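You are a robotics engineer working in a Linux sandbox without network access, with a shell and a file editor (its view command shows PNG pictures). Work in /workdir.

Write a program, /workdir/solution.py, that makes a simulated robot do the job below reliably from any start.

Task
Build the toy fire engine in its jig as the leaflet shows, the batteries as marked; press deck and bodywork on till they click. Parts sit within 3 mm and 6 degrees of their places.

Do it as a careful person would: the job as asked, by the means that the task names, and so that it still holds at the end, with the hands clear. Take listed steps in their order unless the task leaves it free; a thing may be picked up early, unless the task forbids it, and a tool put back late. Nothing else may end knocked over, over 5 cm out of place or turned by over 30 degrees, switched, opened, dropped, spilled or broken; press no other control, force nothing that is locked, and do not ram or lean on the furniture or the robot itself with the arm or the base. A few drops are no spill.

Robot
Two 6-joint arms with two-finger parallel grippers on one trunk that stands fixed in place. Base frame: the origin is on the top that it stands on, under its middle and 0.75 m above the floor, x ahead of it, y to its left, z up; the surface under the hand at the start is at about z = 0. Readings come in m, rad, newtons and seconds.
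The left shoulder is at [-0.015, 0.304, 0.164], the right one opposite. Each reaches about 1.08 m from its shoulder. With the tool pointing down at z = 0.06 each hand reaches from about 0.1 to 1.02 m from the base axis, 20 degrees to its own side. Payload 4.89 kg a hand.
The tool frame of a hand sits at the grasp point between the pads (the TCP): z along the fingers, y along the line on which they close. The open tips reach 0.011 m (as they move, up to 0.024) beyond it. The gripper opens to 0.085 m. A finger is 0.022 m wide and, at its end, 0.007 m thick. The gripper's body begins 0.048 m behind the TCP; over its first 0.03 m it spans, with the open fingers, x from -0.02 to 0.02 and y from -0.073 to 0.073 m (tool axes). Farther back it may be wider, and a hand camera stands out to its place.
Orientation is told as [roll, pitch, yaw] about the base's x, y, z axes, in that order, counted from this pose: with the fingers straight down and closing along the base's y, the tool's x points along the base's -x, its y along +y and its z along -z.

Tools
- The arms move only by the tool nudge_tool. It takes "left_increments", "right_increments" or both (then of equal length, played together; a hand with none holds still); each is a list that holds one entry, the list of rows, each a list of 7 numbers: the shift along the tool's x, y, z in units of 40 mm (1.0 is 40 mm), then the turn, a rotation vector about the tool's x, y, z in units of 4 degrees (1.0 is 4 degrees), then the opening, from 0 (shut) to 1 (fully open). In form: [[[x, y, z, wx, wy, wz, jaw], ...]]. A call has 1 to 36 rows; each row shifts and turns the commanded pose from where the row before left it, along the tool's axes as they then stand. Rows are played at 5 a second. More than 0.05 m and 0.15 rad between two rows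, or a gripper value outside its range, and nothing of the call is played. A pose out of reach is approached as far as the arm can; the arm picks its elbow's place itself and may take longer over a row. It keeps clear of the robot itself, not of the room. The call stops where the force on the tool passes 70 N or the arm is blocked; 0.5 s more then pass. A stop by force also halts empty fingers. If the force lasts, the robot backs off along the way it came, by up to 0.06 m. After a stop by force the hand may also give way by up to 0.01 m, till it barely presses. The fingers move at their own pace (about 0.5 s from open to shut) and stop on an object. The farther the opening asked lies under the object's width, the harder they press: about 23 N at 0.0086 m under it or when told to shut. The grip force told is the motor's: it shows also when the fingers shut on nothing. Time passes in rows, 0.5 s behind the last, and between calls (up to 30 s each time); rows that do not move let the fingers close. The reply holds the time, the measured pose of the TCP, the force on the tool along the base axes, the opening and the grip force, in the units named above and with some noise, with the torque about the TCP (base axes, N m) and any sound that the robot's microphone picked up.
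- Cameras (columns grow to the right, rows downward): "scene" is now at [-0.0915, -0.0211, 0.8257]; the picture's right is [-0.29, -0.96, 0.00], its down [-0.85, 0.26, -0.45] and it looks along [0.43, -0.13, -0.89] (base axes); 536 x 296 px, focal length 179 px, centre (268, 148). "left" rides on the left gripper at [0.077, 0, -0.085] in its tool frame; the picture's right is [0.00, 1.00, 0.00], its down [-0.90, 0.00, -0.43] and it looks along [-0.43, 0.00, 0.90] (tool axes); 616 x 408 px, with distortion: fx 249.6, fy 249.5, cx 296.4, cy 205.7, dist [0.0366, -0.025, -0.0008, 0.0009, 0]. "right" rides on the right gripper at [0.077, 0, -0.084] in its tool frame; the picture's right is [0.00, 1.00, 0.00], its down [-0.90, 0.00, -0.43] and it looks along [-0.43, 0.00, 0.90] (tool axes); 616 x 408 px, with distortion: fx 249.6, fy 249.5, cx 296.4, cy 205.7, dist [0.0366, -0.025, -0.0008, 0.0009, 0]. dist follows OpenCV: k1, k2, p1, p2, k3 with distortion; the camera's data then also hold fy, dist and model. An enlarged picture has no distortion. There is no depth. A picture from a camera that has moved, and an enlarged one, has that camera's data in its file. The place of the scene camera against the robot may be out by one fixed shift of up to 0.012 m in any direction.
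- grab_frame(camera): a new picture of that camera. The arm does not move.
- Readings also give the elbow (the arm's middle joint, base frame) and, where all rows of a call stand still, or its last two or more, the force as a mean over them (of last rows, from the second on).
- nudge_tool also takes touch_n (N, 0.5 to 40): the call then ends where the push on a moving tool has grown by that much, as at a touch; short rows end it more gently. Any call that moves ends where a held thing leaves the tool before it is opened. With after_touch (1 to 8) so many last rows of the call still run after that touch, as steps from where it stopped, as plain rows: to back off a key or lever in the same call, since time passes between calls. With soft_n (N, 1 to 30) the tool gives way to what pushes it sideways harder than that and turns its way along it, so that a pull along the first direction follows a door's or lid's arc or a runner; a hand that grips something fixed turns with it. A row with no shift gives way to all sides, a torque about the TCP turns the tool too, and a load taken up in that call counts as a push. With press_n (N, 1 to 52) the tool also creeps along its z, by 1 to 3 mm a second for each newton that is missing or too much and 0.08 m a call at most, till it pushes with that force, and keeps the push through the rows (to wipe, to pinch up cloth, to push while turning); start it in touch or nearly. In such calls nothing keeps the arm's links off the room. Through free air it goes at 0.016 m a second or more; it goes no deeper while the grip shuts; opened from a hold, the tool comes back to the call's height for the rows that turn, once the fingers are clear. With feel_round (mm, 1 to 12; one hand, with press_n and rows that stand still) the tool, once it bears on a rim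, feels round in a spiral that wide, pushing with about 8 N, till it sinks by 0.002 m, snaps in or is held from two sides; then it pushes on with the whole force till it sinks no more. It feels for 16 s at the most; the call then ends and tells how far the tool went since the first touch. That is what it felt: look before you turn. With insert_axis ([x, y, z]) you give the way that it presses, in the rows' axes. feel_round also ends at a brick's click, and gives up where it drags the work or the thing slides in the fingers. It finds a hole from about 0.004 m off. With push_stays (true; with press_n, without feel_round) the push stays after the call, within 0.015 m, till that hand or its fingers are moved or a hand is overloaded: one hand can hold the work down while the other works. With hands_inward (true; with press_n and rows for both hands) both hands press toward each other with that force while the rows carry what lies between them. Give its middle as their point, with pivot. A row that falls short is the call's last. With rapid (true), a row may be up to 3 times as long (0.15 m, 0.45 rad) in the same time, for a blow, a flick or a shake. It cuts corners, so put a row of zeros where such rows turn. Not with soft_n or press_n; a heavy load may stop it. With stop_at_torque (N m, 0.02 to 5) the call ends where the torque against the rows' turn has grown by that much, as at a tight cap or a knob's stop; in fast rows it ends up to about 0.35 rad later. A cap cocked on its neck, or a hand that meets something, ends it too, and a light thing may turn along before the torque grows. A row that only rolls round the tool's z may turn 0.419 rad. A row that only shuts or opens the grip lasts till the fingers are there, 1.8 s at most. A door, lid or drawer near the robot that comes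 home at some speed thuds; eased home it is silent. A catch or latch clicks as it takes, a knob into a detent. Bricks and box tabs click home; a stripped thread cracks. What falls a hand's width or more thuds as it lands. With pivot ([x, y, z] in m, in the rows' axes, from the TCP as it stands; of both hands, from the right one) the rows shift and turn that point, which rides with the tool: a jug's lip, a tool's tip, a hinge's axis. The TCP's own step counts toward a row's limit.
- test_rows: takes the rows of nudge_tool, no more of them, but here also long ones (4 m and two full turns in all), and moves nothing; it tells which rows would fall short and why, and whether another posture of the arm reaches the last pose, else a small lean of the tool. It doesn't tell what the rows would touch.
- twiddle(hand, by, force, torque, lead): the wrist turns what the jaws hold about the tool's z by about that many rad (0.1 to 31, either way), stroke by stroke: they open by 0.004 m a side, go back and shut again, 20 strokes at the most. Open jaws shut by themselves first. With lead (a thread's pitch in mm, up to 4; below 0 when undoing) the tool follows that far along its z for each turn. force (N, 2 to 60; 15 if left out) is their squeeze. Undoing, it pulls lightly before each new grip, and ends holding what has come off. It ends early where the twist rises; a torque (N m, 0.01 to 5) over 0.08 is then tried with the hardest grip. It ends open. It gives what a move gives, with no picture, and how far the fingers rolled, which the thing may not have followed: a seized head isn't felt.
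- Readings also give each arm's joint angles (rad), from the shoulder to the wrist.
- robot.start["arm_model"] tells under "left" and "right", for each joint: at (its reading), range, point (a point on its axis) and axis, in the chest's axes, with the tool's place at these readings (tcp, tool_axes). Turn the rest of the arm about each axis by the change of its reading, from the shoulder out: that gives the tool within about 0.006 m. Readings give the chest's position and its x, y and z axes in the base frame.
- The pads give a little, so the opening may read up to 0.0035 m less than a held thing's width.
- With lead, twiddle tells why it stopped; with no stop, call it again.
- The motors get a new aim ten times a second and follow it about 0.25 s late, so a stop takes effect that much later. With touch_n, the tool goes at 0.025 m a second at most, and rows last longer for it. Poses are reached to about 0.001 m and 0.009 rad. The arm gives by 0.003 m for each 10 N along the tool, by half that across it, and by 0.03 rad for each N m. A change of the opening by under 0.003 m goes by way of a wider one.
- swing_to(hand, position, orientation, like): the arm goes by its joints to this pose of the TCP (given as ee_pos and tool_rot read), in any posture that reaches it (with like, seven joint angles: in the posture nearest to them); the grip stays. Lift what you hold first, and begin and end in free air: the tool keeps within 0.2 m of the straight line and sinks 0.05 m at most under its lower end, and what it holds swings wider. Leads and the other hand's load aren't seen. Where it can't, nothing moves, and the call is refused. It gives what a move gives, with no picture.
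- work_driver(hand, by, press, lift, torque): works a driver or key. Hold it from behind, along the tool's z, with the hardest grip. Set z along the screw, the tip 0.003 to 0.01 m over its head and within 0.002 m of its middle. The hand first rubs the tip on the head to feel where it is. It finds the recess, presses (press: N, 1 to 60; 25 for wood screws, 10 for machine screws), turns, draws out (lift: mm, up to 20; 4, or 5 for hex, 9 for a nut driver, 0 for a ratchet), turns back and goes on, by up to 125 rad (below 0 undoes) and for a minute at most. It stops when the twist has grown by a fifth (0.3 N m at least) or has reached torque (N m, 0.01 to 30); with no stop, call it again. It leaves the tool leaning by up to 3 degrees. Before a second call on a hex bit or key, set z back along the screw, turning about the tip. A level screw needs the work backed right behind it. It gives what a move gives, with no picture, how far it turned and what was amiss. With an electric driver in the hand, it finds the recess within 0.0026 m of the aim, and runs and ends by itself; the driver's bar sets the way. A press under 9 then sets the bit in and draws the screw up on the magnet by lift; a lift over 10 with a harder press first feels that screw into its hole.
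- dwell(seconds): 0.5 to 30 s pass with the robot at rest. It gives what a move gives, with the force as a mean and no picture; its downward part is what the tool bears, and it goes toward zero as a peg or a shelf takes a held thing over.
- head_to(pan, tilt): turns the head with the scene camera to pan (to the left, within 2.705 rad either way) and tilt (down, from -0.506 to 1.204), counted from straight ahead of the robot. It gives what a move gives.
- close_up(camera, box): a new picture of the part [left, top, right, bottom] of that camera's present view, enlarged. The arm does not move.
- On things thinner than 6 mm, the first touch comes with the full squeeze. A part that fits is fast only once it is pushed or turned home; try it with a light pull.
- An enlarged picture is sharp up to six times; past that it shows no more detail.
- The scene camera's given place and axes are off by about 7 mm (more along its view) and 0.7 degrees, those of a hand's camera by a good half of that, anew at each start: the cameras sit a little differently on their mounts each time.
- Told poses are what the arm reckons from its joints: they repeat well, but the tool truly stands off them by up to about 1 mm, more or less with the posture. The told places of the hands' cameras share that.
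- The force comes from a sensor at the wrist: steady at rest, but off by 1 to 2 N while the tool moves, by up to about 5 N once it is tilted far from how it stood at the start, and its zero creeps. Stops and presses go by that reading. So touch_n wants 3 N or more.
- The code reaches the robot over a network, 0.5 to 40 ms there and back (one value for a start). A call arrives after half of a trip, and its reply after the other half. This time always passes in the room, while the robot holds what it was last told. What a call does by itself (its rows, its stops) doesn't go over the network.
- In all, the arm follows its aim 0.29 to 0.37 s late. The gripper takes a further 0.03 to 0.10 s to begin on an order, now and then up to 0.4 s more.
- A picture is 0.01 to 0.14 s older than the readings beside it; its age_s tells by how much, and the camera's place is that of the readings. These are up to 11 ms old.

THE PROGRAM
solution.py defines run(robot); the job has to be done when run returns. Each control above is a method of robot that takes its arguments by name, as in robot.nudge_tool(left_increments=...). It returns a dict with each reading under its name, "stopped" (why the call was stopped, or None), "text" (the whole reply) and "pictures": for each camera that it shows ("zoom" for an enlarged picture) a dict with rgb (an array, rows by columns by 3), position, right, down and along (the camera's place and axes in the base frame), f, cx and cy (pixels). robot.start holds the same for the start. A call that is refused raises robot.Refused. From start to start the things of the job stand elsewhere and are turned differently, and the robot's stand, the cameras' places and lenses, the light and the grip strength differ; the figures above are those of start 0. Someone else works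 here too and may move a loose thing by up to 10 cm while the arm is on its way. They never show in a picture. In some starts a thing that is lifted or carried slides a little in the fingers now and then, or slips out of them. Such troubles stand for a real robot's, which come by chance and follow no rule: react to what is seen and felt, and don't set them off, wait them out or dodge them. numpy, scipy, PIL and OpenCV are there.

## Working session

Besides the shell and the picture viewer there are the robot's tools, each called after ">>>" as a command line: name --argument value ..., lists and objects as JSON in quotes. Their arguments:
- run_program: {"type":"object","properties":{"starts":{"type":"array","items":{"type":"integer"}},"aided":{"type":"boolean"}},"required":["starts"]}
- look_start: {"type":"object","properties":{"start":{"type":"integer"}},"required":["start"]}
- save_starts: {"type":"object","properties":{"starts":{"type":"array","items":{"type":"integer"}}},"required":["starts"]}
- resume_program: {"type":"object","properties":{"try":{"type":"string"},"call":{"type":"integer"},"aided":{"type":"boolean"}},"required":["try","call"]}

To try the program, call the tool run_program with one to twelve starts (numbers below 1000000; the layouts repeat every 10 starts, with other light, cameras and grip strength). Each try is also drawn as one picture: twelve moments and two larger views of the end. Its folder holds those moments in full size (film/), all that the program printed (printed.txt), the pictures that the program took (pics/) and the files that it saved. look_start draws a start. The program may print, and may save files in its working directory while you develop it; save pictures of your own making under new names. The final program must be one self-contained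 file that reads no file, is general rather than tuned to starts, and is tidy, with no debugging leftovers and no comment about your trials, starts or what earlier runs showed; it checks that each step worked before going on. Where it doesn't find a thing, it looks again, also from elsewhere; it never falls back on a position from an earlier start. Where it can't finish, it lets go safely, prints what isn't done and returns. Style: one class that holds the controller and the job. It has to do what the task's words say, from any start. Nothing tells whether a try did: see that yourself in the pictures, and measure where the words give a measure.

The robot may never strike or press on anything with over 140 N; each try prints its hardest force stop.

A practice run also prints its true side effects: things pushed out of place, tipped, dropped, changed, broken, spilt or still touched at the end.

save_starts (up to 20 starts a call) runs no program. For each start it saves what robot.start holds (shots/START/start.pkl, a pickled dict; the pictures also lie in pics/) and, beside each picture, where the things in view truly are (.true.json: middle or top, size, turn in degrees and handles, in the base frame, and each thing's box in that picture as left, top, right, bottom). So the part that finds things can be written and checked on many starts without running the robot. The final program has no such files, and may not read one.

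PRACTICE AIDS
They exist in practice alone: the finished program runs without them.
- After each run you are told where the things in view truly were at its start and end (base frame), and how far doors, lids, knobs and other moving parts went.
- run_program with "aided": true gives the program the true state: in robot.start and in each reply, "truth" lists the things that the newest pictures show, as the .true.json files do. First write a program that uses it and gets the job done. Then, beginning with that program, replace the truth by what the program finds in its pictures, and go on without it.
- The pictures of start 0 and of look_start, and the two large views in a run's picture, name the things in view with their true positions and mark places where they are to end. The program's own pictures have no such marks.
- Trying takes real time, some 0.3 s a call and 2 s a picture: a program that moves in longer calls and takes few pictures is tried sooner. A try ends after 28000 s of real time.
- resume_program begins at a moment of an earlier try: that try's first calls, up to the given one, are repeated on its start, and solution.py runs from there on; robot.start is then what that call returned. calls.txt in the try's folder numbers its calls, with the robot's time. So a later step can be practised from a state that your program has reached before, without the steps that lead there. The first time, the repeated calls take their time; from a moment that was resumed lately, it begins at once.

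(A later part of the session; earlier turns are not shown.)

>>> run_program --starts '[220,221,222,223,224,225,226,227,228,229]' --aided false

```text
start 220: the program ran to its end; ended at 648 s after 441 calls; force stops 0; side effects: none; picture: runs/042_start220/film.png
truly, at the start (base frame, m): chassis middle [0.155, 0.008, 0.015], turned 69.0 degrees; wheel axle middle [0.243, 0.228, 0.022], turned -3.0 degrees; wheel axle middle [0.35, 0.201, 0.022], turned -94.0 degrees; wheel axle middle [0.387, -0.299, 0.022], turned 50.0 degrees; drive gearbox middle [0.09, -0.241, 0.011], turned -31.0 degrees; penlight battery middle [0.448, -0.112, 0.012], turned 1.0 degrees; penlight battery middle [0.449, -0.159, 0.012], turned 1.0 degrees; bench seat middle [0.425, -0.447, 0.017], turned 2.0 degrees; hose reel middle [0.467, -0.288, 0.01], turned -73.0 degrees; hose reel middle [0.283, -0.052, 0.01], turned 94.0 degrees; deck middle [0.154, -0.565, 0.018], turned -4.0 degrees; cab middle [0.395, -0.755, 0.029], turned 7.0 degrees; light bar middle [0.515, -0.542, 0.008], turned -149.0 degrees; tank body middle [0.366, -0.592, 0.029], turned 88.0 degrees; turntable middle [0.456, -0.381, 0.012], turned -90.0 degrees; ladder middle [0.45, -0.59, 0.006], turned -98.0 degrees
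truly, at the end (base frame, m): chassis middle [0.276, -0.281, 0.037], turned -90.0 degrees; wheel axle middle [0.276, -0.38, 0.034], turned -90.0 degrees; wheel axle middle [0.275, -0.238, 0.034], turned -90.0 degrees; wheel axle middle [0.276, -0.166, 0.034], turned 90.0 degrees; penlight battery middle [0.29, -0.203, 0.033], turned -90.0 degrees; penlight battery middle [0.262, -0.204, 0.033], turned 90.0 degrees; bench seat middle [0.276, -0.369, 0.076], turned -90.0 degrees; hose reel middle [0.261, -0.17, 0.062], turned -43.0 degrees; hose reel middle [0.29, -0.17, 0.062], turned 64.0 degrees; deck middle [0.276, -0.284, 0.049], turned -90.0 degrees; cab middle [0.276, -0.38, 0.081], turned -89.0 degrees; light bar middle [0.276, -0.393, 0.112], turned -89.0 degrees; tank body middle [0.276, -0.274, 0.081], turned -90.0 degrees; turntable middle [0.275, -0.224, 0.108], turned -90.0 degrees; ladder middle [0.275, -0.292, 0.116], turned -90.0 degrees; carton of ladders middle [0.65, -0.72, 0.055], turned -92.0 degrees
The fire engine is built.

start 221: the program ran to its end; ended at 685 s after 450 calls; force stops 0; side effects: none; picture: runs/042_start221/film.png
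truly, at the start (base frame, m): chassis middle [0.243, 0.03, 0.015], turned -92.0 degrees; wheel axle middle [0.407, 0.214, 0.022], turned 132.0 degrees; wheel axle middle [0.065, -0.119, 0.022], turned 117.0 degrees; wheel axle middle [0.164, -0.221, 0.022], turned -177.0 degrees; drive gearbox middle [0.365, -0.238, 0.011], turned -97.0 degrees; penlight battery middle [0.439, -0.085, 0.012], turned 2.0 degrees; penlight battery middle [0.441, -0.131, 0.012], turned 2.0 degrees; bench seat middle [0.164, -0.115, 0.017], turned -45.0 degrees; hose reel middle [0.321, -0.098, 0.01], turned -9.0 degrees; hose reel middle [0.342, -0.382, 0.01], turned 64.0 degrees; deck middle [0.171, -0.688, 0.018], turned -48.0 degrees; cab middle [0.353, -0.702, 0.029], turned 52.0 degrees; light bar middle [0.104, -0.288, 0.008], turned 31.0 degrees; tank body middle [0.365, -0.492, 0.029], turned 92.0 degrees; turntable middle [0.404, -0.345, 0.012], turned 131.0 degrees; ladder middle [0.48, -0.621, 0.006], turned -68.0 degrees
truly, at the end (base frame, m): chassis middle [0.275, -0.281, 0.037], turned -90.0 degrees; wheel axle middle [0.275, -0.239, 0.034], turned 90.0 degrees; wheel axle middle [0.276, -0.166, 0.034], turned 90.0 degrees; wheel axle middle [0.276, -0.381, 0.034], turned 90.0 degrees; drive gearbox middle [0.276, -0.309, 0.037], turned -90.0 degrees; penlight battery middle [0.29, -0.203, 0.033], turned -90.0 degrees; penlight battery middle [0.262, -0.204, 0.033], turned 90.0 degrees; bench seat middle [0.275, -0.369, 0.076], turned -91.0 degrees; hose reel middle [0.29, -0.169, 0.062], turned -70.0 degrees; hose reel middle [0.261, -0.169, 0.062], turned -117.0 degrees; deck middle [0.275, -0.284, 0.049], turned -90.0 degrees; cab middle [0.275, -0.38, 0.081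], turned -90.0 degrees; light bar middle [0.275, -0.393, 0.112], turned -90.0 degrees; tank body middle [0.275, -0.274, 0.081], turned -90.0 degrees; turntable middle [0.275, -0.224, 0.108], turned -90.0 degrees; ladder middle [0.276, -0.292, 0.116], turned -90.0 degrees
The fire engine is built.

start 222: the program ran to its end; ended at 624 s after 421 calls; force stops 0; side effects: none; picture: runs/042_start222/film.png
truly, at the start (base frame, m): chassis middle [0.112, -0.178, 0.015], turned 42.0 degrees; wheel axle middle [0.372, -0.437, 0.022], turned -143.0 degrees; wheel axle middle [0.153, -0.598, 0.022], turned 172.0 degrees; wheel axle middle [0.486, -0.217, 0.022], turned -164.0 degrees; drive gearbox middle [0.419, -0.566, 0.011], turned 105.0 degrees; penlight battery middle [0.468, -0.415, 0.012], turned -8.0 degrees; penlight battery middle [0.462, -0.461, 0.012], turned -8.0 degrees; bench seat middle [0.483, -0.734, 0.017], turned 84.0 degrees; hose reel middle [0.454, -0.314, 0.01], turned -12.0 degrees; hose reel middle [0.487, -0.838, 0.01], turned 109.0 degrees; deck middle [0.107, -0.958, 0.018], turned 85.0 degrees; cab middle [0.352, -0.983, 0.029], turned -103.0 degrees; light bar middle [0.489, -0.621, 0.008], turned 113.0 degrees; tank body middle [0.274, -0.823, 0.029], turned -123.0 degrees; turntable middle [0.353, -0.685, 0.012], turned 16.0 degrees; ladder middle [0.414, -0.833, 0.006], turned -97.0 degrees
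truly, at the end (base frame, m): chassis middle [0.275, -0.581, 0.037], turned -90.0 degrees; wheel axle middle [0.275, -0.539, 0.034], turned 90.0 degrees; wheel axle middle [0.275, -0.681, 0.034], turned -90.0 degrees; wheel axle middle [0.274, -0.466, 0.034], turned 90.0 degrees; penlight battery middle [0.29, -0.503, 0.033], turned -90.0 degrees; penlight battery middle [0.262, -0.504, 0.033], turned 90.0 degrees; bench seat middle [0.275, -0.669, 0.076], turned -90.0 degrees; hose reel middle [0.289, -0.47, 0.062], turned -42.0 degrees; hose reel middle [0.26, -0.47, 0.062], turned 139.0 degrees; deck middle [0.275, -0.584, 0.049], turned -90.0 degrees; cab middle [0.275, -0.68, 0.081], turned -89.0 degrees; light bar middle [0.275, -0.693, 0.112], turned 90.0 degrees; tank body middle [0.275, -0.574, 0.081], turned -90.0 degrees; turntable middle [0.275, -0.524, 0.108], turned -90.0 degrees; ladder middle [0.275, -0.592, 0.116], turned -90.0 degrees; leaflet middle [0.629, -0.58, 0.133], turned -90.0 degrees
The fire engine is built.

start 223: the program ran to its end; ended at 690 s after 451 calls; force stops 0; side effects: none; picture: runs/042_start223/film.png
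truly, at the start (base frame, m): chassis middle [0.262, 0.386, 0.015], turned -82.0 degrees; wheel axle middle [0.509, 0.48, 0.022], turned 18.0 degrees; wheel axle middle [0.041, 0.25, 0.022], turned -146.0 degrees; wheel axle middle [0.061, 0.125, 0.022], turned 77.0 degrees; drive gearbox middle [0.376, 0.102, 0.011], turned -89.0 degrees; penlight battery middle [0.463, 0.204, 0.012], turned 8.0 degrees; penlight battery middle [0.47, 0.158, 0.012], turned 8.0 degrees; hose reel middle [0.555, 0.275, 0.01], turned 172.0 degrees; hose reel middle [0.521, -0.338, 0.01], turned 98.0 degrees; deck middle [0.223, -0.346, 0.018], turned -106.0 degrees; cab middle [0.479, -0.456, 0.029], turned -49.0 degrees; light bar middle [0.29, -0.167, 0.008], turned -95.0 degrees; tank body middle [0.428, -0.225, 0.029], turned -79.0 degrees; turntable middle [0.192, -0.033, 0.012], turned -40.0 degrees; ladder middle [0.42, -0.1, 0.006], turned -169.0 degrees; leaflet middle [0.629, 0.02, 0.133], turned -90.0 degrees
truly, at the end (base frame, m): chassis middle [0.275, 0.019, 0.037], turned -90.0 degrees; wheel axle middle [0.276, -0.081, 0.034], turned -90.0 degrees; wheel axle middle [0.275, 0.133, 0.034], turned -90.0 degrees; wheel axle middle [0.275, 0.061, 0.034], turned 90.0 degrees; drive gearbox middle [0.275, -0.01, 0.037], turned -90.0 degrees; penlight battery middle [0.289, 0.097, 0.033], turned -90.0 degrees; penlight battery middle [0.261, 0.096, 0.033], turned 90.0 degrees; bench seat middle [0.276, -0.069, 0.076], turned -90.0 degrees; hose reel middle [0.26, 0.13, 0.062], turned 173.0 degrees; hose reel middle [0.289, 0.13, 0.062], turned 128.0 degrees; deck middle [0.275, 0.016, 0.049], turned -90.0 degrees; cab middle [0.276, -0.08, 0.081], turned -90.0 degrees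; light bar middle [0.276, -0.093, 0.112], turned -90.0 degrees; tank body middle [0.275, 0.026, 0.081], turned -90.0 degrees; turntable middle [0.275, 0.076, 0.108], turned -90.0 degrees; ladder middle [0.274, 0.008, 0.116], turned -90.0 degrees
The fire engine is built.

start 224: the program ran to its end; ended at 1002 s after 612 calls; force stops 0; side effects: none; picture: runs/042_start224/film.png
truly, at the start (base frame, m): chassis middle [0.179, 0.112, 0.015], turned 78.0 degrees; wheel axle middle [0.259, 0.176, 0.022], turned -12.0 degrees; wheel axle middle [0.453, 0.227, 0.022], turned -55.0 degrees; wheel axle middle [0.374, -0.092, 0.022], turned 177.0 degrees; drive gearbox middle [0.16, -0.119, 0.011], turned 85.0 degrees; penlight battery middle [0.46, -0.107, 0.012], turned -6.0 degrees; penlight battery middle [0.455, -0.153, 0.012], turned -6.0 degrees; bench seat middle [0.468, -0.616, 0.017], turned 167.0 degrees; hose reel middle [0.21, -0.262, 0.01], turned -176.0 degrees; hose reel middle [0.46, 0.018, 0.01], turned 165.0 degrees; deck middle [0.354, -0.63, 0.018], turned -84.0 degrees; cab middle [0.413, -0.356, 0.029], turned 37.0 degrees; light bar middle [0.384, -0.273, 0.008], turned -99.0 degrees; turntable middle [0.446, -0.713, 0.012], turned -110.0 degrees; ladder middle [0.488, -0.383, 0.006], turned -90.0 degrees; wheel rest middle [0.365, 0.055, 0.005], turned -90.0 degrees
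truly, at the end (base frame, m): chassis middle [0.275, -0.28, 0.037], turned -90.0 degrees; wheel axle middle [0.275, -0.239, 0.034], turned -90.0 degrees; wheel axle middle [0.274, -0.167, 0.034], turned -89.0 degrees; wheel axle middle [0.276, -0.381, 0.034], turned 91.0 degrees; bench seat middle [0.276, -0.368, 0.076], turned -90.0 degrees; hose reel middle [0.26, -0.17, 0.062], turned -176.0 degrees; hose reel middle [0.289, -0.17, 0.062], turned 135.0 degrees; deck middle [0.275, -0.283, 0.049], turned -90.0 degrees; cab middle [0.275, -0.379, 0.081], turned -90.0 degrees; light bar middle [0.276, -0.392, 0.112], turned -90.0 degrees; tank body middle [0.275, -0.273, 0.081], turned -90.0 degrees; turntable middle [0.275, -0.223, 0.108], turned -89.0 degrees; ladder middle [0.275, -0.291, 0.116], turned -89.0 degrees; carton of ladders middle [0.65, -0.72, 0.055], turned -92.0 degrees; leaflet middle [0.63, -0.27, 0.133], turned -89.0 degrees
The fire engine is built.

start 225: the program ran to its end; ended at 606 s after 418 calls; force stops 0; side effects: none; picture: runs/042_start225/film.png
truly, at the start (base frame, m): chassis middle [0.21, 0.343, 0.015], turned 70.0 degrees; wheel axle middle [0.343, 0.608, 0.024], turned -149.0 degrees; wheel axle middle [0.461, 0.58, 0.022], turned -89.0 degrees; wheel axle middle [0.404, 0.414, 0.024], turned 6.0 degrees; drive gearbox middle [0.349, 0.257, 0.011], turned 109.0 degrees; penlight battery middle [0.433, 0.257, 0.012], turned -5.0 degrees; penlight battery middle [0.429, 0.211, 0.012], turned -5.0 degrees; bench seat middle [0.381, 0.087, 0.017], turned 38.0 degrees; hose reel middle [0.434, 0.013, 0.01], turned -74.0 degrees; hose reel middle [0.202, -0.033, 0.01], turned -51.0 degrees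; deck middle [0.129, -0.143, 0.018], turned -93.0 degrees; cab middle [0.293, -0.369, 0.029], turned -83.0 degrees; light bar middle [0.188, 0.176, 0.008], turned 83.0 degrees; tank body middle [0.289, -0.166, 0.029], turned -118.0 degrees; turntable middle [0.51, -0.176, 0.012], turned 180.0 degrees; ladder middle [0.41, -0.137, 0.006], turned -72.0 degrees
truly, at the end (base frame, m): chassis middle [0.276, 0.119, 0.037], turned -90.0 degrees; wheel axle middle [0.276, 0.161, 0.034], turned 90.0 degrees; wheel axle middle [0.277, 0.019, 0.034], turned 90.0 degrees; wheel axle middle [0.276, 0.233, 0.034], turned 90.0 degrees; drive gearbox middle [0.276, 0.09, 0.037], turned -90.0 degrees; penlight battery middle [0.291, 0.196, 0.033], turned -90.0 degrees; penlight battery middle [0.262, 0.196, 0.033], turned 90.0 degrees; bench seat middle [0.276, 0.031, 0.076], turned -90.0 degrees; hose reel middle [0.291, 0.23, 0.062], turned -44.0 degrees; hose reel middle [0.261, 0.23, 0.062], turned -51.0 degrees; deck middle [0.276, 0.116, 0.049], turned -90.0 degrees; cab middle [0.276, 0.02, 0.081], turned -90.0 degrees; light bar middle [0.276, 0.007, 0.112], turned 90.0 degrees; tank body middle [0.276, 0.126, 0.081], turned -90.0 degrees; turntable middle [0.276, 0.176, 0.108], turned -90.0 degrees; ladder middle [0.275, 0.108, 0.116], turned -90.0 degrees
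The fire engine is built.

start 226: the program ran to its end; ended at 638 s after 425 calls; force stops 0; side effects: none; picture: runs/042_start226/film.png
truly, at the start (base frame, m): chassis middle [0.164, -0.119, 0.015], turned 68.0 degrees; wheel axle middle [0.488, 0.113, 0.022], turned 67.0 degrees; wheel axle middle [0.22, 0.107, 0.022], turned 79.0 degrees; wheel axle middle [0.461, -0.002, 0.022], turned 170.0 degrees; drive gearbox middle [0.355, -0.168, 0.011], turned -82.0 degrees; penlight battery middle [0.467, -0.139, 0.012], turned -3.0 degrees; penlight battery middle [0.465, -0.185, 0.012], turned -3.0 degrees; bench seat middle [0.459, -0.37, 0.017], turned -60.0 degrees; hose reel middle [0.401, -0.331, 0.01], turned -103.0 degrees; hose reel middle [0.342, -0.305, 0.01], turned -19.0 degrees; deck middle [0.252, -0.614, 0.018], turned 86.0 degrees; cab middle [0.148, -0.607, 0.029], turned 67.0 degrees; light bar middle [0.48, -0.46, 0.008], turned -131.0 degrees; tank body middle [0.381, -0.585, 0.029], turned 47.0 degrees; turntable middle [0.408, -0.459, 0.012], turned 139.0 degrees; battery rest middle [0.466, -0.162, 0.004], turned -93.0 degrees
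truly, at the end (base frame, m): chassis middle [0.276, -0.279, 0.037], turned -90.0 degrees; wheel axle middle [0.275, -0.166, 0.034], turned 90.0 degrees; wheel axle middle [0.276, -0.238, 0.034], turned 90.0 degrees; wheel axle middle [0.276, -0.379, 0.034], turned 90.0 degrees; drive gearbox middle [0.276, -0.309, 0.037], turned -90.0 degrees; penlight battery middle [0.29, -0.202, 0.033], turned -90.0 degrees; penlight battery middle [0.262, -0.202, 0.033], turned 90.0 degrees; bench seat middle [0.276, -0.368, 0.076], turned -90.0 degrees; hose reel middle [0.29, -0.168, 0.062], turned -73.0 degrees; hose reel middle [0.261, -0.168, 0.062], turned -18.0 degrees; deck middle [0.276, -0.282, 0.049], turned -90.0 degrees; cab middle [0.276, -0.378, 0.081], turned -90.0 degrees; light bar middle [0.276, -0.391, 0.112], turned -91.0 degrees; tank body middle [0.276, -0.272, 0.081], turned -90.0 degrees; turntable middle [0.275, -0.222, 0.108], turned -90.0 degrees; ladder middle [0.275, -0.29, 0.116], turned -90.0 degrees
The fire engine is built.

start 227: the program ran to its end; ended at 752 s after 463 calls; force stops 0; side effects: none; picture: runs/042_start227/film.png
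truly, at the start (base frame, m): chassis middle [0.136, -0.215, 0.015], turned -11.0 degrees; wheel axle middle [0.201, -0.012, 0.022], turned 58.0 degrees; wheel axle middle [0.438, -0.011, 0.022], turned -118.0 degrees; wheel axle middle [0.349, -0.255, 0.024], turned -5.0 degrees; drive gearbox middle [0.478, -0.157, 0.011], turned 119.0 degrees; penlight battery middle [0.43, -0.41, 0.012], turned 24.0 degrees; penlight battery middle [0.449, -0.452, 0.012], turned 24.0 degrees; bench seat middle [0.205, -0.525, 0.017], turned -10.0 degrees; hose reel middle [0.518, -0.729, 0.01], turned 25.0 degrees; hose reel middle [0.208, -0.703, 0.01], turned 167.0 degrees; deck middle [0.092, -0.666, 0.018], turned 103.0 degrees; cab middle [0.395, -0.604, 0.029], turned -176.0 degrees; light bar middle [0.414, -0.33, 0.008], turned -78.0 degrees; tank body middle [0.359, -0.746, 0.029], turned -61.0 degrees; turntable middle [0.46, -0.747, 0.012], turned 69.0 degrees; ladder middle [0.278, -0.912, 0.006], turned -22.0 degrees
truly, at the end (base frame, m): chassis middle [0.275, -0.48, 0.037], turned -90.0 degrees; wheel axle middle [0.276, -0.438, 0.034], turned -90.0 degrees; wheel axle middle [0.276, -0.581, 0.034], turned 90.0 degrees; wheel axle middle [0.276, -0.367, 0.034], turned -90.0 degrees; drive gearbox middle [0.276, -0.51, 0.037], turned -90.0 degrees; penlight battery middle [0.289, -0.403, 0.033], turned -90.0 degrees; penlight battery middle [0.262, -0.402, 0.033], turned 90.0 degrees; hose reel middle [0.261, -0.37, 0.062], turned 174.0 degrees; hose reel middle [0.29, -0.37, 0.062], turned -132.0 degrees; deck middle [0.275, -0.484, 0.049], turned -90.0 degrees; cab middle [0.275, -0.58, 0.081], turned -90.0 degrees; light bar middle [0.275, -0.593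, 0.112], turned -90.0 degrees; tank body middle [0.275, -0.474, 0.081], turned -90.0 degrees; turntable middle [0.275, -0.424, 0.108], turned -90.0 degrees; ladder middle [0.275, -0.492, 0.116], turned -90.0 degrees; leaflet middle [0.607, -0.473, 0.133], turned -92.0 degrees
The fire engine is built.

start 228: the program ran to its end; ended at 734 s after 477 calls; force stops 0; side effects: none; picture: runs/042_start228/film.png
truly, at the start (base frame, m): chassis middle [0.165, 0.004, 0.015], turned 82.0 degrees; wheel axle middle [0.232, 0.224, 0.022], turned -89.0 degrees; wheel axle middle [0.313, -0.027, 0.024], turned 160.0 degrees; wheel axle middle [0.491, 0.124, 0.022], turned -141.0 degrees; drive gearbox middle [0.368, -0.178, 0.011], turned -76.0 degrees; penlight battery middle [0.47, -0.147, 0.012], turned 12.0 degrees; penlight battery middle [0.48, -0.192, 0.012], turned 12.0 degrees; bench seat middle [0.196, -0.243, 0.017], turned 90.0 degrees; hose reel middle [0.43, -0.33, 0.01], turned -117.0 degrees; hose reel middle [0.404, -0.084, 0.01], turned -11.0 degrees; deck middle [0.147, -0.622, 0.018], turned 134.0 degrees; cab middle [0.334, -0.583, 0.029], turned -110.0 degrees; light bar middle [0.355, -0.293, 0.008], turned -44.0 degrees; tank body middle [0.522, -0.508, 0.029], turned 2.0 degrees; turntable middle [0.381, -0.407, 0.012], turned 173.0 degrees; ladder middle [0.113, -0.272, 0.006], turned 112.0 degrees
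truly, at the end (base frame, m): chassis middle [0.274, -0.28, 0.037], turned -90.0 degrees; wheel axle middle [0.275, -0.166, 0.034], turned -90.0 degrees; wheel axle middle [0.275, -0.237, 0.034], turned 89.0 degrees; wheel axle middle [0.275, -0.379, 0.034], turned 90.0 degrees; drive gearbox middle [0.275, -0.309, 0.037], turned -90.0 degrees; penlight battery middle [0.289, -0.202, 0.033], turned -90.0 degrees; penlight battery middle [0.26, -0.202, 0.033], turned 90.0 degrees; bench seat middle [0.274, -0.368, 0.076], turned -90.0 degrees; hose reel middle [0.289, -0.168, 0.062], turned -87.0 degrees; hose reel middle [0.26, -0.168, 0.062], turned -12.0 degrees; deck middle [0.274, -0.283, 0.049], turned -90.0 degrees; cab middle [0.274, -0.379, 0.081], turned -90.0 degrees; light bar middle [0.274, -0.392, 0.112], turned -90.0 degrees; tank body middle [0.275, -0.273, 0.081], turned -90.0 degrees; turntable middle [0.275, -0.223, 0.108], turned -90.0 degrees; ladder middle [0.274, -0.291, 0.116], turned -91.0 degrees
The fire engine is built.

start 229: the program ran to its end; ended at 664 s after 447 calls; force stops 0; side effects: none; picture: runs/042_start229/film.png
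truly, at the start (base frame, m): chassis middle [0.097, -0.224, 0.015], turned -150.0 degrees; wheel axle middle [0.309, -0.108, 0.022], turned 96.0 degrees; wheel axle middle [0.47, -0.197, 0.022], turned 60.0 degrees; wheel axle middle [0.23, -0.313, 0.022], turned -40.0 degrees; drive gearbox middle [0.385, -0.518, 0.011], turned -101.0 degrees; penlight battery middle [0.472, -0.393, 0.012], turned 3.0 degrees; penlight battery middle [0.475, -0.439, 0.012], turned 3.0 degrees; bench seat middle [0.511, -0.29, 0.017], turned 159.0 degrees; hose reel middle [0.345, -0.709, 0.01], turned -9.0 degrees; deck middle [0.255, -0.876, 0.018], turned -89.0 degrees; cab middle [0.446, -0.997, 0.029], turned 155.0 degrees; tank body middle [0.344, -0.863, 0.029], turned -90.0 degrees; turntable middle [0.479, -0.593, 0.012], turned -69.0 degrees; ladder middle [0.483, -0.866, 0.006], turned -145.0 degrees; carton of wheels middle [0.64, -0.16, 0.075], turned -89.0 degrees; battery rest middle [0.473, -0.416, 0.004], turned -87.0 degrees
truly, at the end (base frame, m): chassis middle [0.275, -0.581, 0.037], turned -90.0 degrees; wheel axle middle [0.276, -0.538, 0.034], turned -90.0 degrees; wheel axle middle [0.276, -0.466, 0.034], turned -90.0 degrees; wheel axle middle [0.276, -0.68, 0.034], turned -90.0 degrees; drive gearbox middle [0.276, -0.61, 0.037], turned -90.0 degrees; penlight battery middle [0.289, -0.503, 0.033], turned -89.0 degrees; penlight battery middle [0.262, -0.504, 0.033], turned 90.0 degrees; bench seat middle [0.275, -0.669, 0.076], turned -90.0 degrees; hose reel middle [0.261, -0.47, 0.062], turned -58.0 degrees; hose reel middle [0.29, -0.47, 0.062], turned -9.0 degrees; deck middle [0.275, -0.584, 0.049], turned -90.0 degrees; cab middle [0.275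, -0.68, 0.081], turned -90.0 degrees; light bar middle [0.275, -0.693, 0.112], turned -89.0 degrees; tank body middle [0.275, -0.574, 0.081], turned -90.0 degrees; turntable middle [0.275, -0.524, 0.108], turned -90.0 degrees; ladder middle [0.276, -0.592, 0.116], turned -90.0 degrees
The fire engine is built.
```

View /workdir/runs/042_start224/film.png

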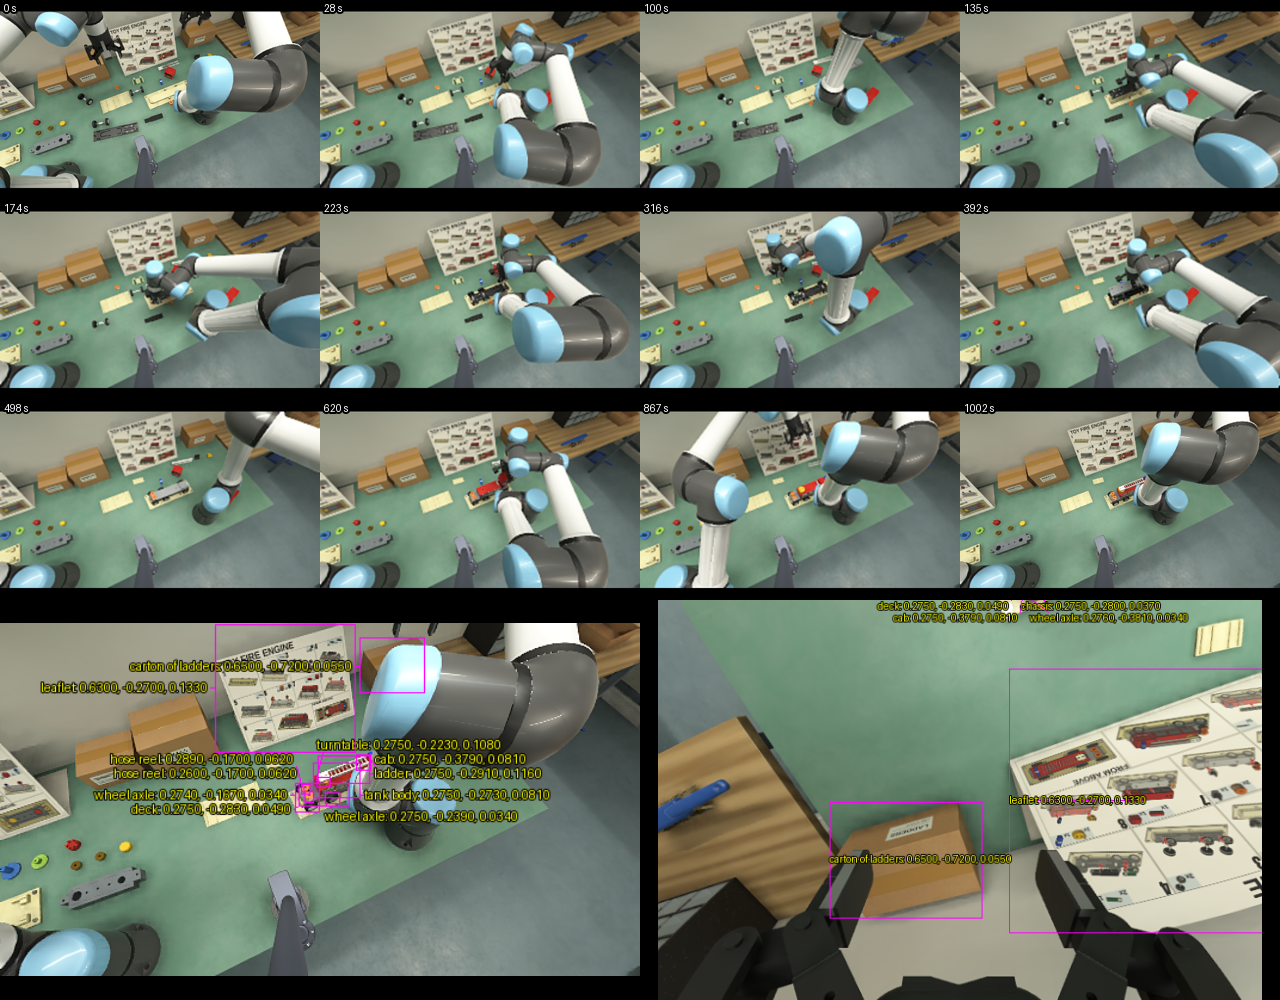

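```bash
cd /workdir; for s in 220 221 222 223 224 225 226 227 228 229; do d=runs/042_start$s; echo "$s calls $(wc -l < $d/calls.txt) grabs: $(grep -n grab_frame $d/calls.txt | awk -F: '{printf "%s ", $1}')"; done; ls runs/042_start224 runs/042_start224/film; ls runs/042_start224/pics | wc -l; head -3 runs/042_start224/calls.txt
```

```text
220 calls 441 grabs: 4 23 26 29 32 35 
221 calls 450 grabs: 4 23 26 29 32 35 
222 calls 421 grabs: 4 23 26 29 32 35 
223 calls 451 grabs: 4 23 26 29 32 51 
224 calls 612 grabs: 4 23 26 29 32 35 161 164 167 391 394 397 479 482 485 512 542 
225 calls 418 grabs: 4 23 26 29 32 52 
226 calls 425 grabs: 4 23 26 29 32 35 
227 calls 463 grabs: 4 23 26 29 32 35 
228 calls 477 grabs: 5 24 27 30 33 36 117 120 123 
229 calls 447 grabs: 4 23 26 29 32 35 
runs/042_start224:
calls.txt
film
film.png
pics
printed.txt
solution.py

runs/042_start224/film:
00_0s.png
01_28s.png
02_100s.png
03_135s.png
04_174s.png
05_223s.png
06_316s.png
07_392s.png
08_498s.png
09_620s.png
10_867s.png
11_1002s.png
238
1 4.7 s nudge_tool
2 4.7 s test_rows
3 6.5 s nudge_tool
```

```bash
cd /workdir; ls runs/042_start220/pics | head -20; cat runs/042_start220/pics/$(ls runs/042_start220/pics | grep json | tail -1); cat > /tmp/mont.py <<'E'
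import sys,glob,cv2,numpy as np,os
d=sys.argv[1]; a=float(sys.argv[2]); b=float(sys.argv[3]); out=sys.argv[4]
fs=sorted(f for f in glob.glob(d+'/pics/*.png') if 'zoom' in f)
fs=fs[int(a*len(fs)):int(b*len(fs))]
ims=[]
for f in fs:
    im=cv2.resize(cv2.imread(f),(210,140)); cv2.putText(im,os.path.basename(f)[:3],(2,14),0,.5,(0,255,255),1); ims.append(im)
while len(ims)%6: ims.append(np.zeros_like(ims[0]))
cv2.imwrite(out,np.vstack([np.hstack(ims[i:i+6]) for i in range(0,len(ims),6)]))
E
python /tmp/mont.py runs/042_start220 0.35 0.75 /tmp/m220.png
```

```text
000_left.json
000_left.png
000_right.json
000_right.png
000_scene.json
000_scene.png
005_right.json
005_right.png
010_zoom.json
010_zoom.png
013_zoom.json
013_zoom.png
016_zoom.json
016_zoom.png
020_zoom.json
020_zoom.png
024_zoom.json
024_zoom.png
027_right.json
027_right.png
{"position": [0.3539, -0.2915, 0.3013], "right": [0.9195, -0.002, -0.3931], "down": [-0.0005, -1.0, 0.004], "along": [-0.3931, -0.0035, -0.9195], "f": 367.8, "cx": 313.5, "cy": 206.6, "age_s": 0.028}
```

View /tmp/m220.png

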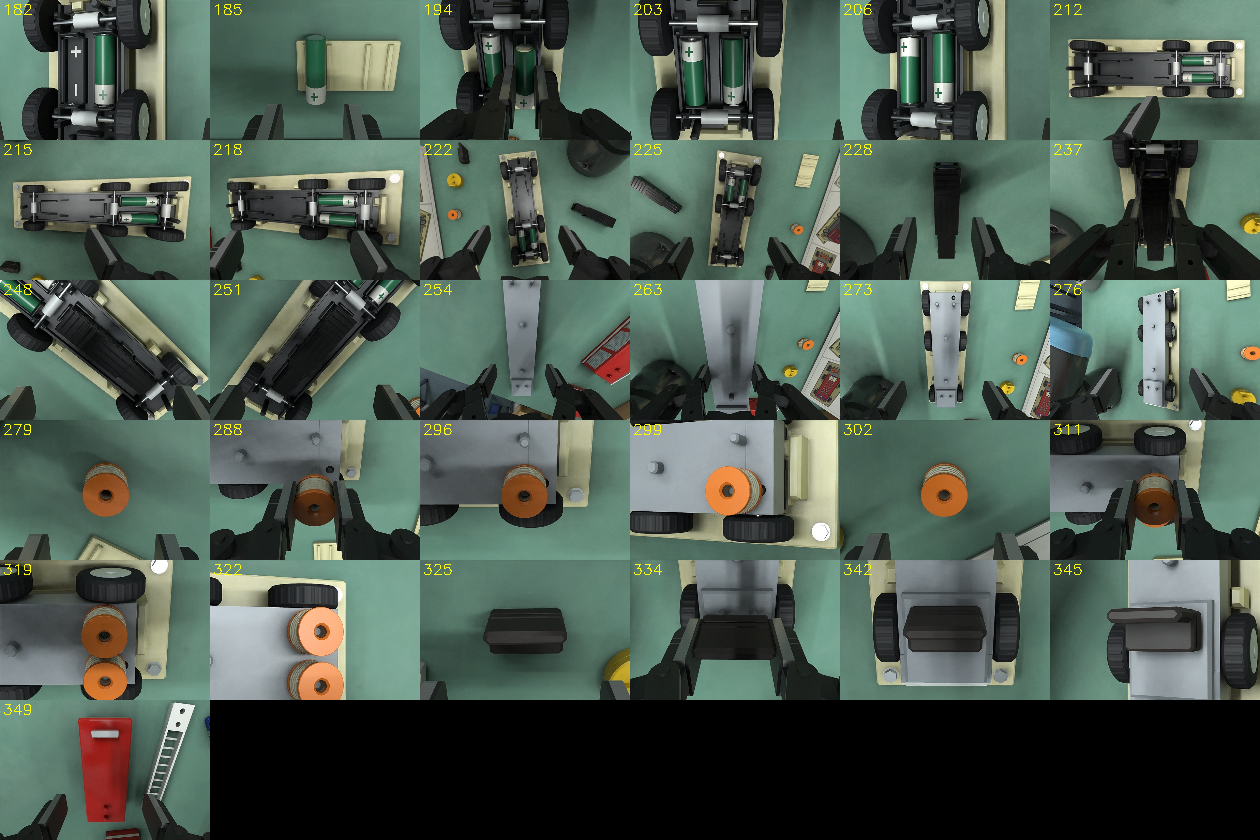

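```bash
cd /workdir; python /tmp/mont.py runs/042_start222 0.28 0.62 /tmp/m222.png; python /tmp/mont.py runs/042_start224 0.2 0.98 /tmp/m224.png; python /tmp/mont.py runs/042_start227 0.62 1 /tmp/m227.png
```

```text
(no output)
```

View /tmp/m222.png

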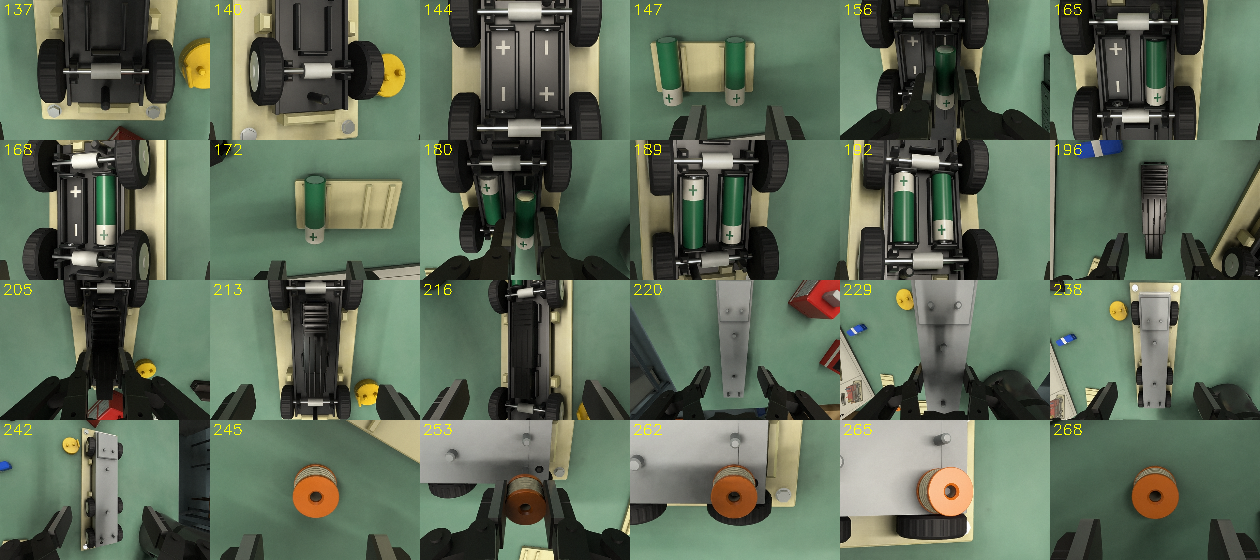

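View /tmp/m224.png

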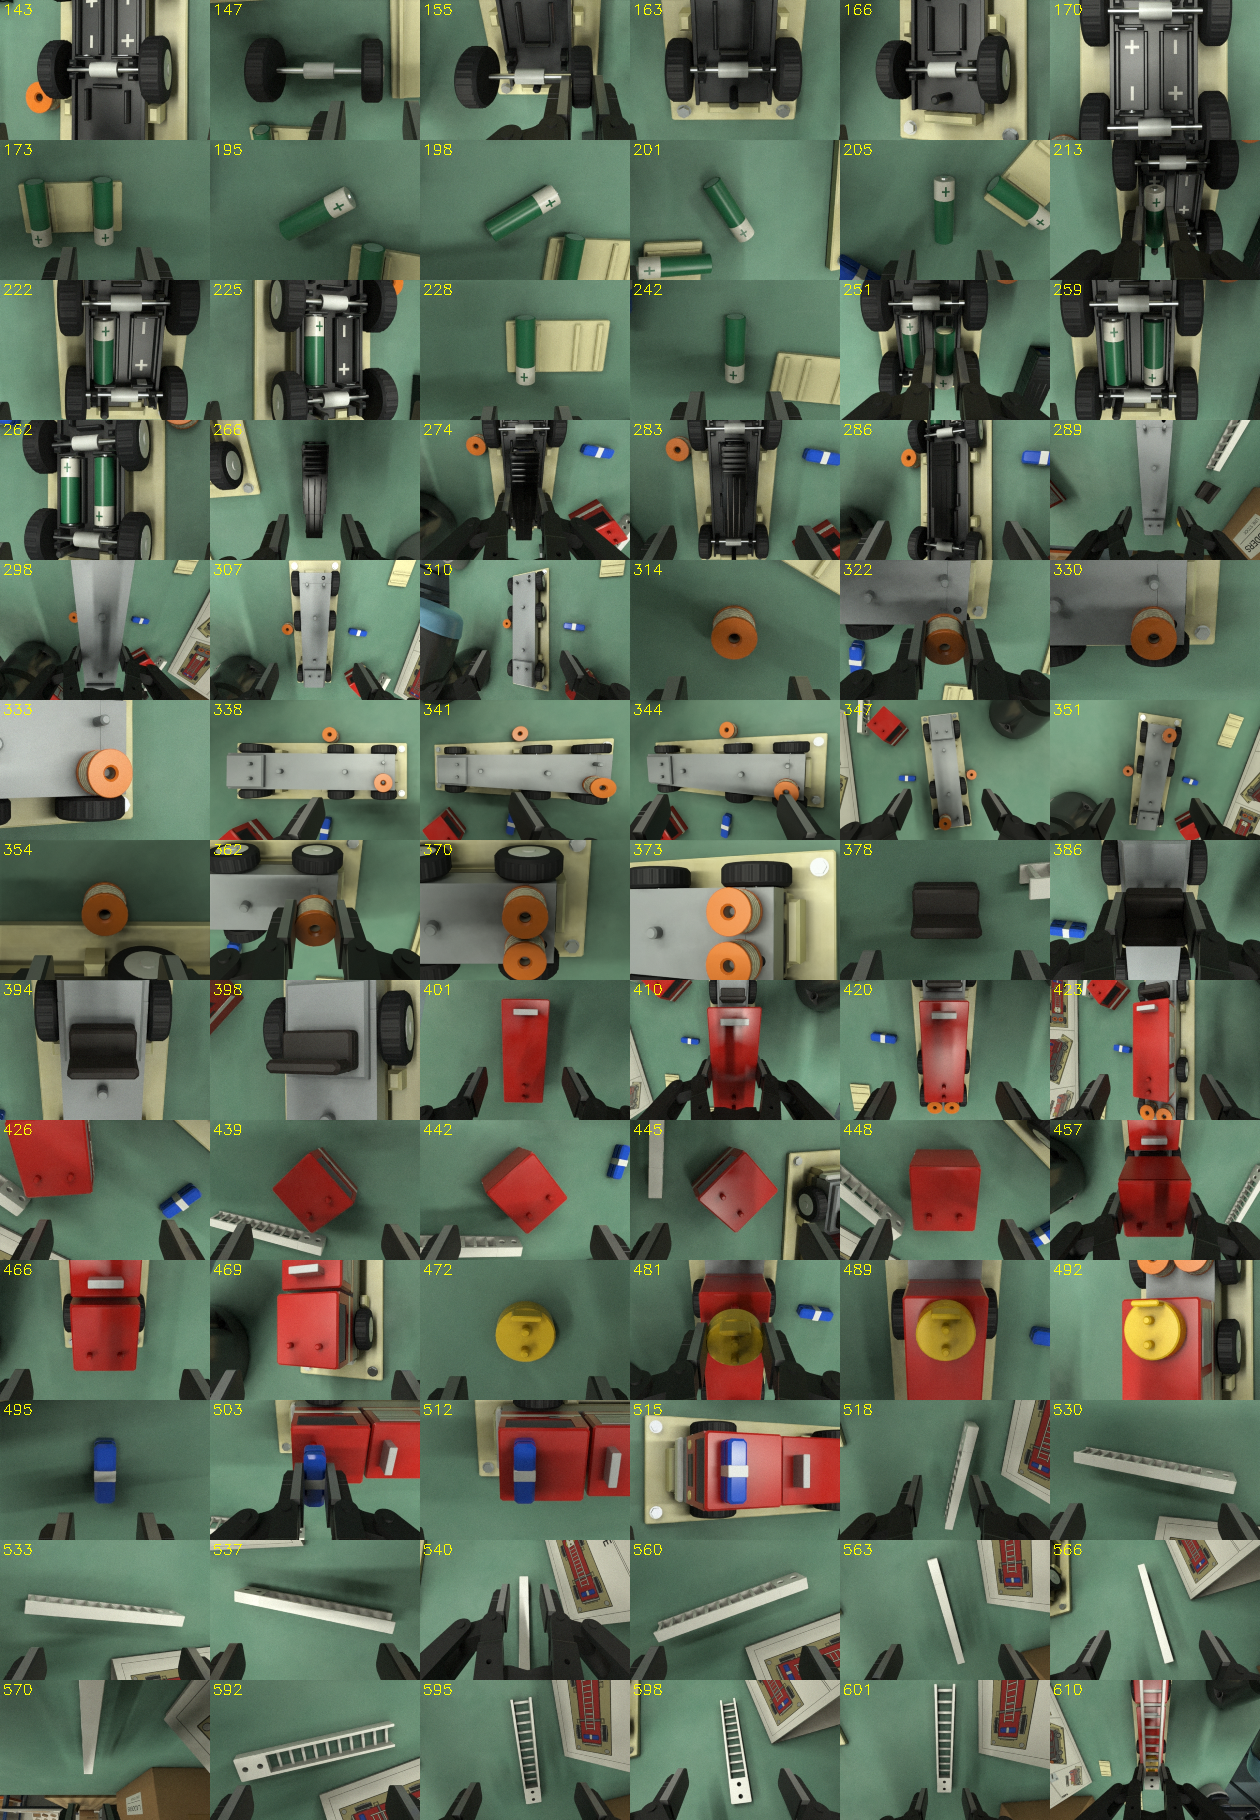

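View /tmp/m227.png

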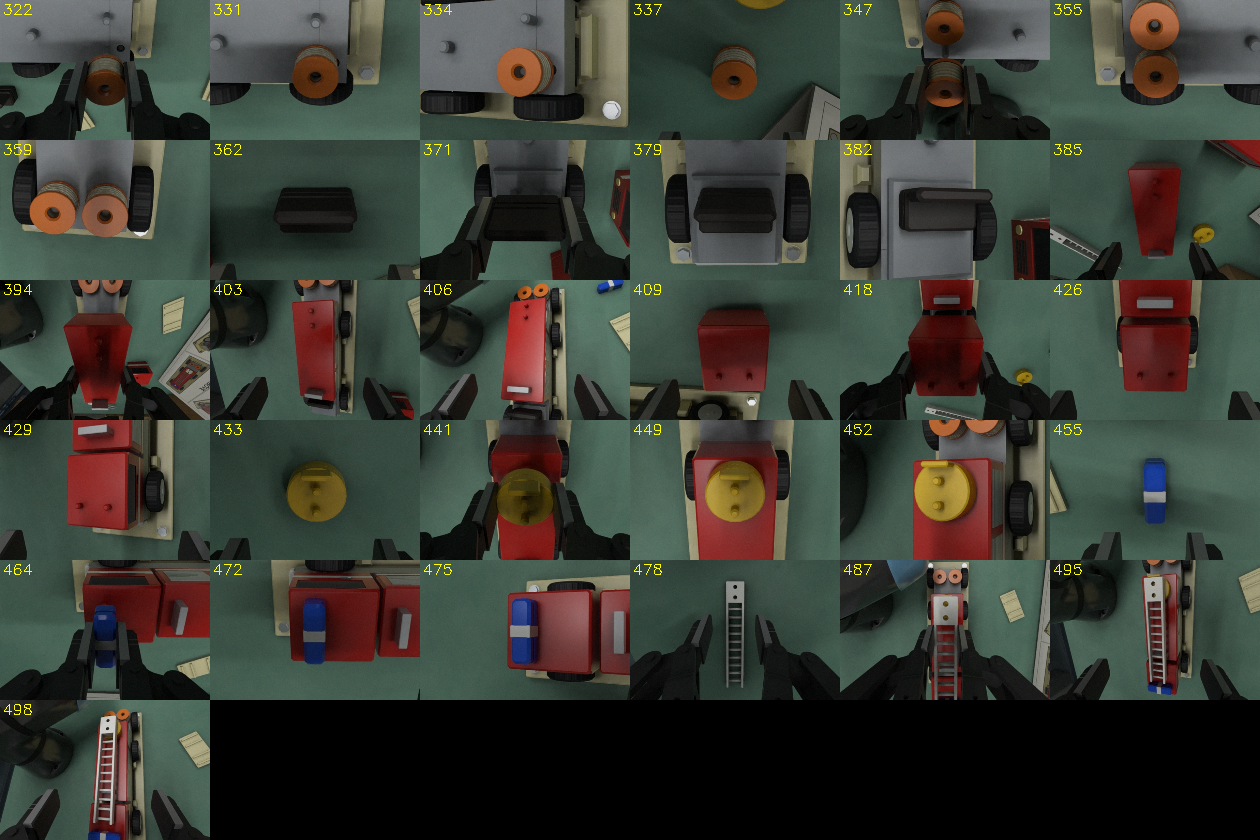

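```bash
cd /workdir; ls runs/042_start224/pics | grep png | awk -F_ '$1>=420 && $1<=470' | tr '\n' ' '; python - <<'E'
import cv2,numpy as np,glob,os
d='runs/042_start224/pics/'
names=[]
for n in (423,426,439,442,445,448,457,518):
    names.append(glob.glob(d+'%03d_*.png'%n)[0])
fs=[f for f in sorted(glob.glob(d+'*.png')) if 427<=int(os.path.basename(f)[:3])<=438]
names=names[:2]+fs[:1]+names[2:]
ims=[]
for f in names:
    im=cv2.resize(cv2.imread(f),(462,306)); cv2.putText(im,os.path.basename(f),(2,14),0,.5,(0,255,255),1); ims.append(im)
while len(ims)%3: ims.append(np.zeros_like(ims[0]))
cv2.imwrite('/tmp/m.png',np.vstack([np.hstack(ims[i:i+3]) for i in range(0,len(ims),3)]))
E
sed -n 150,166p runs/042_start224/calls.txt | tr '\n' ';'; echo; sed -n 385,425p runs/042_start224/calls.txt | tr '\n' ';'
```

```text
420_zoom.png 423_zoom.png 426_zoom.png 429_right.png 432_right.png 435_right.png 439_zoom.png 442_zoom.png 445_zoom.png 448_zoom.png 457_zoom.png 466_zoom.png 469_zoom.png 150 241.4 s close_up;151 241.6 s test_rows;152 242.6 s nudge_tool;153 244.2 s nudge_tool;154 245.2 s nudge_tool;155 246.2 s nudge_tool;156 246.2 s test_rows;157 249.6 s nudge_tool;158 250.7 s nudge_tool;159 250.7 s test_rows;160 254.3 s nudge_tool;161 254.3 s grab_frame;162 254.6 s test_rows;163 256.4 s nudge_tool;164 256.4 s grab_frame;165 256.7 s test_rows;166 258.6 s nudge_tool;
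385 565.5 s close_up;386 567.0 s test_rows;387 572.3 s nudge_tool;388 572.3 s close_up;389 572.9 s test_rows;390 575.8 s nudge_tool;391 575.8 s grab_frame;392 576.0 s test_rows;393 577.9 s nudge_tool;394 577.9 s grab_frame;395 578.2 s test_rows;396 580.0 s nudge_tool;397 580.0 s grab_frame;398 583.9 s test_rows;399 585.9 s nudge_tool;400 585.9 s close_up;401 586.0 s test_rows;402 588.0 s nudge_tool;403 588.0 s close_up;404 588.1 s test_rows;405 591.5 s nudge_tool;406 591.5 s close_up;407 604.6 s test_rows;408 607.9 s nudge_tool;409 607.9 s close_up;410 608.0 s test_rows;411 609.0 s nudge_tool;412 611.3 s nudge_tool;413 612.4 s nudge_tool;414 613.4 s nudge_tool;415 613.6 s test_rows;416 619.9 s nudge_tool;417 619.9 s close_up;418 621.6 s nudge_tool;419 626.0 s nudge_tool;420 629.3 s nudge_tool;421 631.4 s nudge_tool;422 632.4 s nudge_tool;423 633.8 s nudge_tool;424 633.8 s test_rows;425 635.0 s nudge_tool;
```

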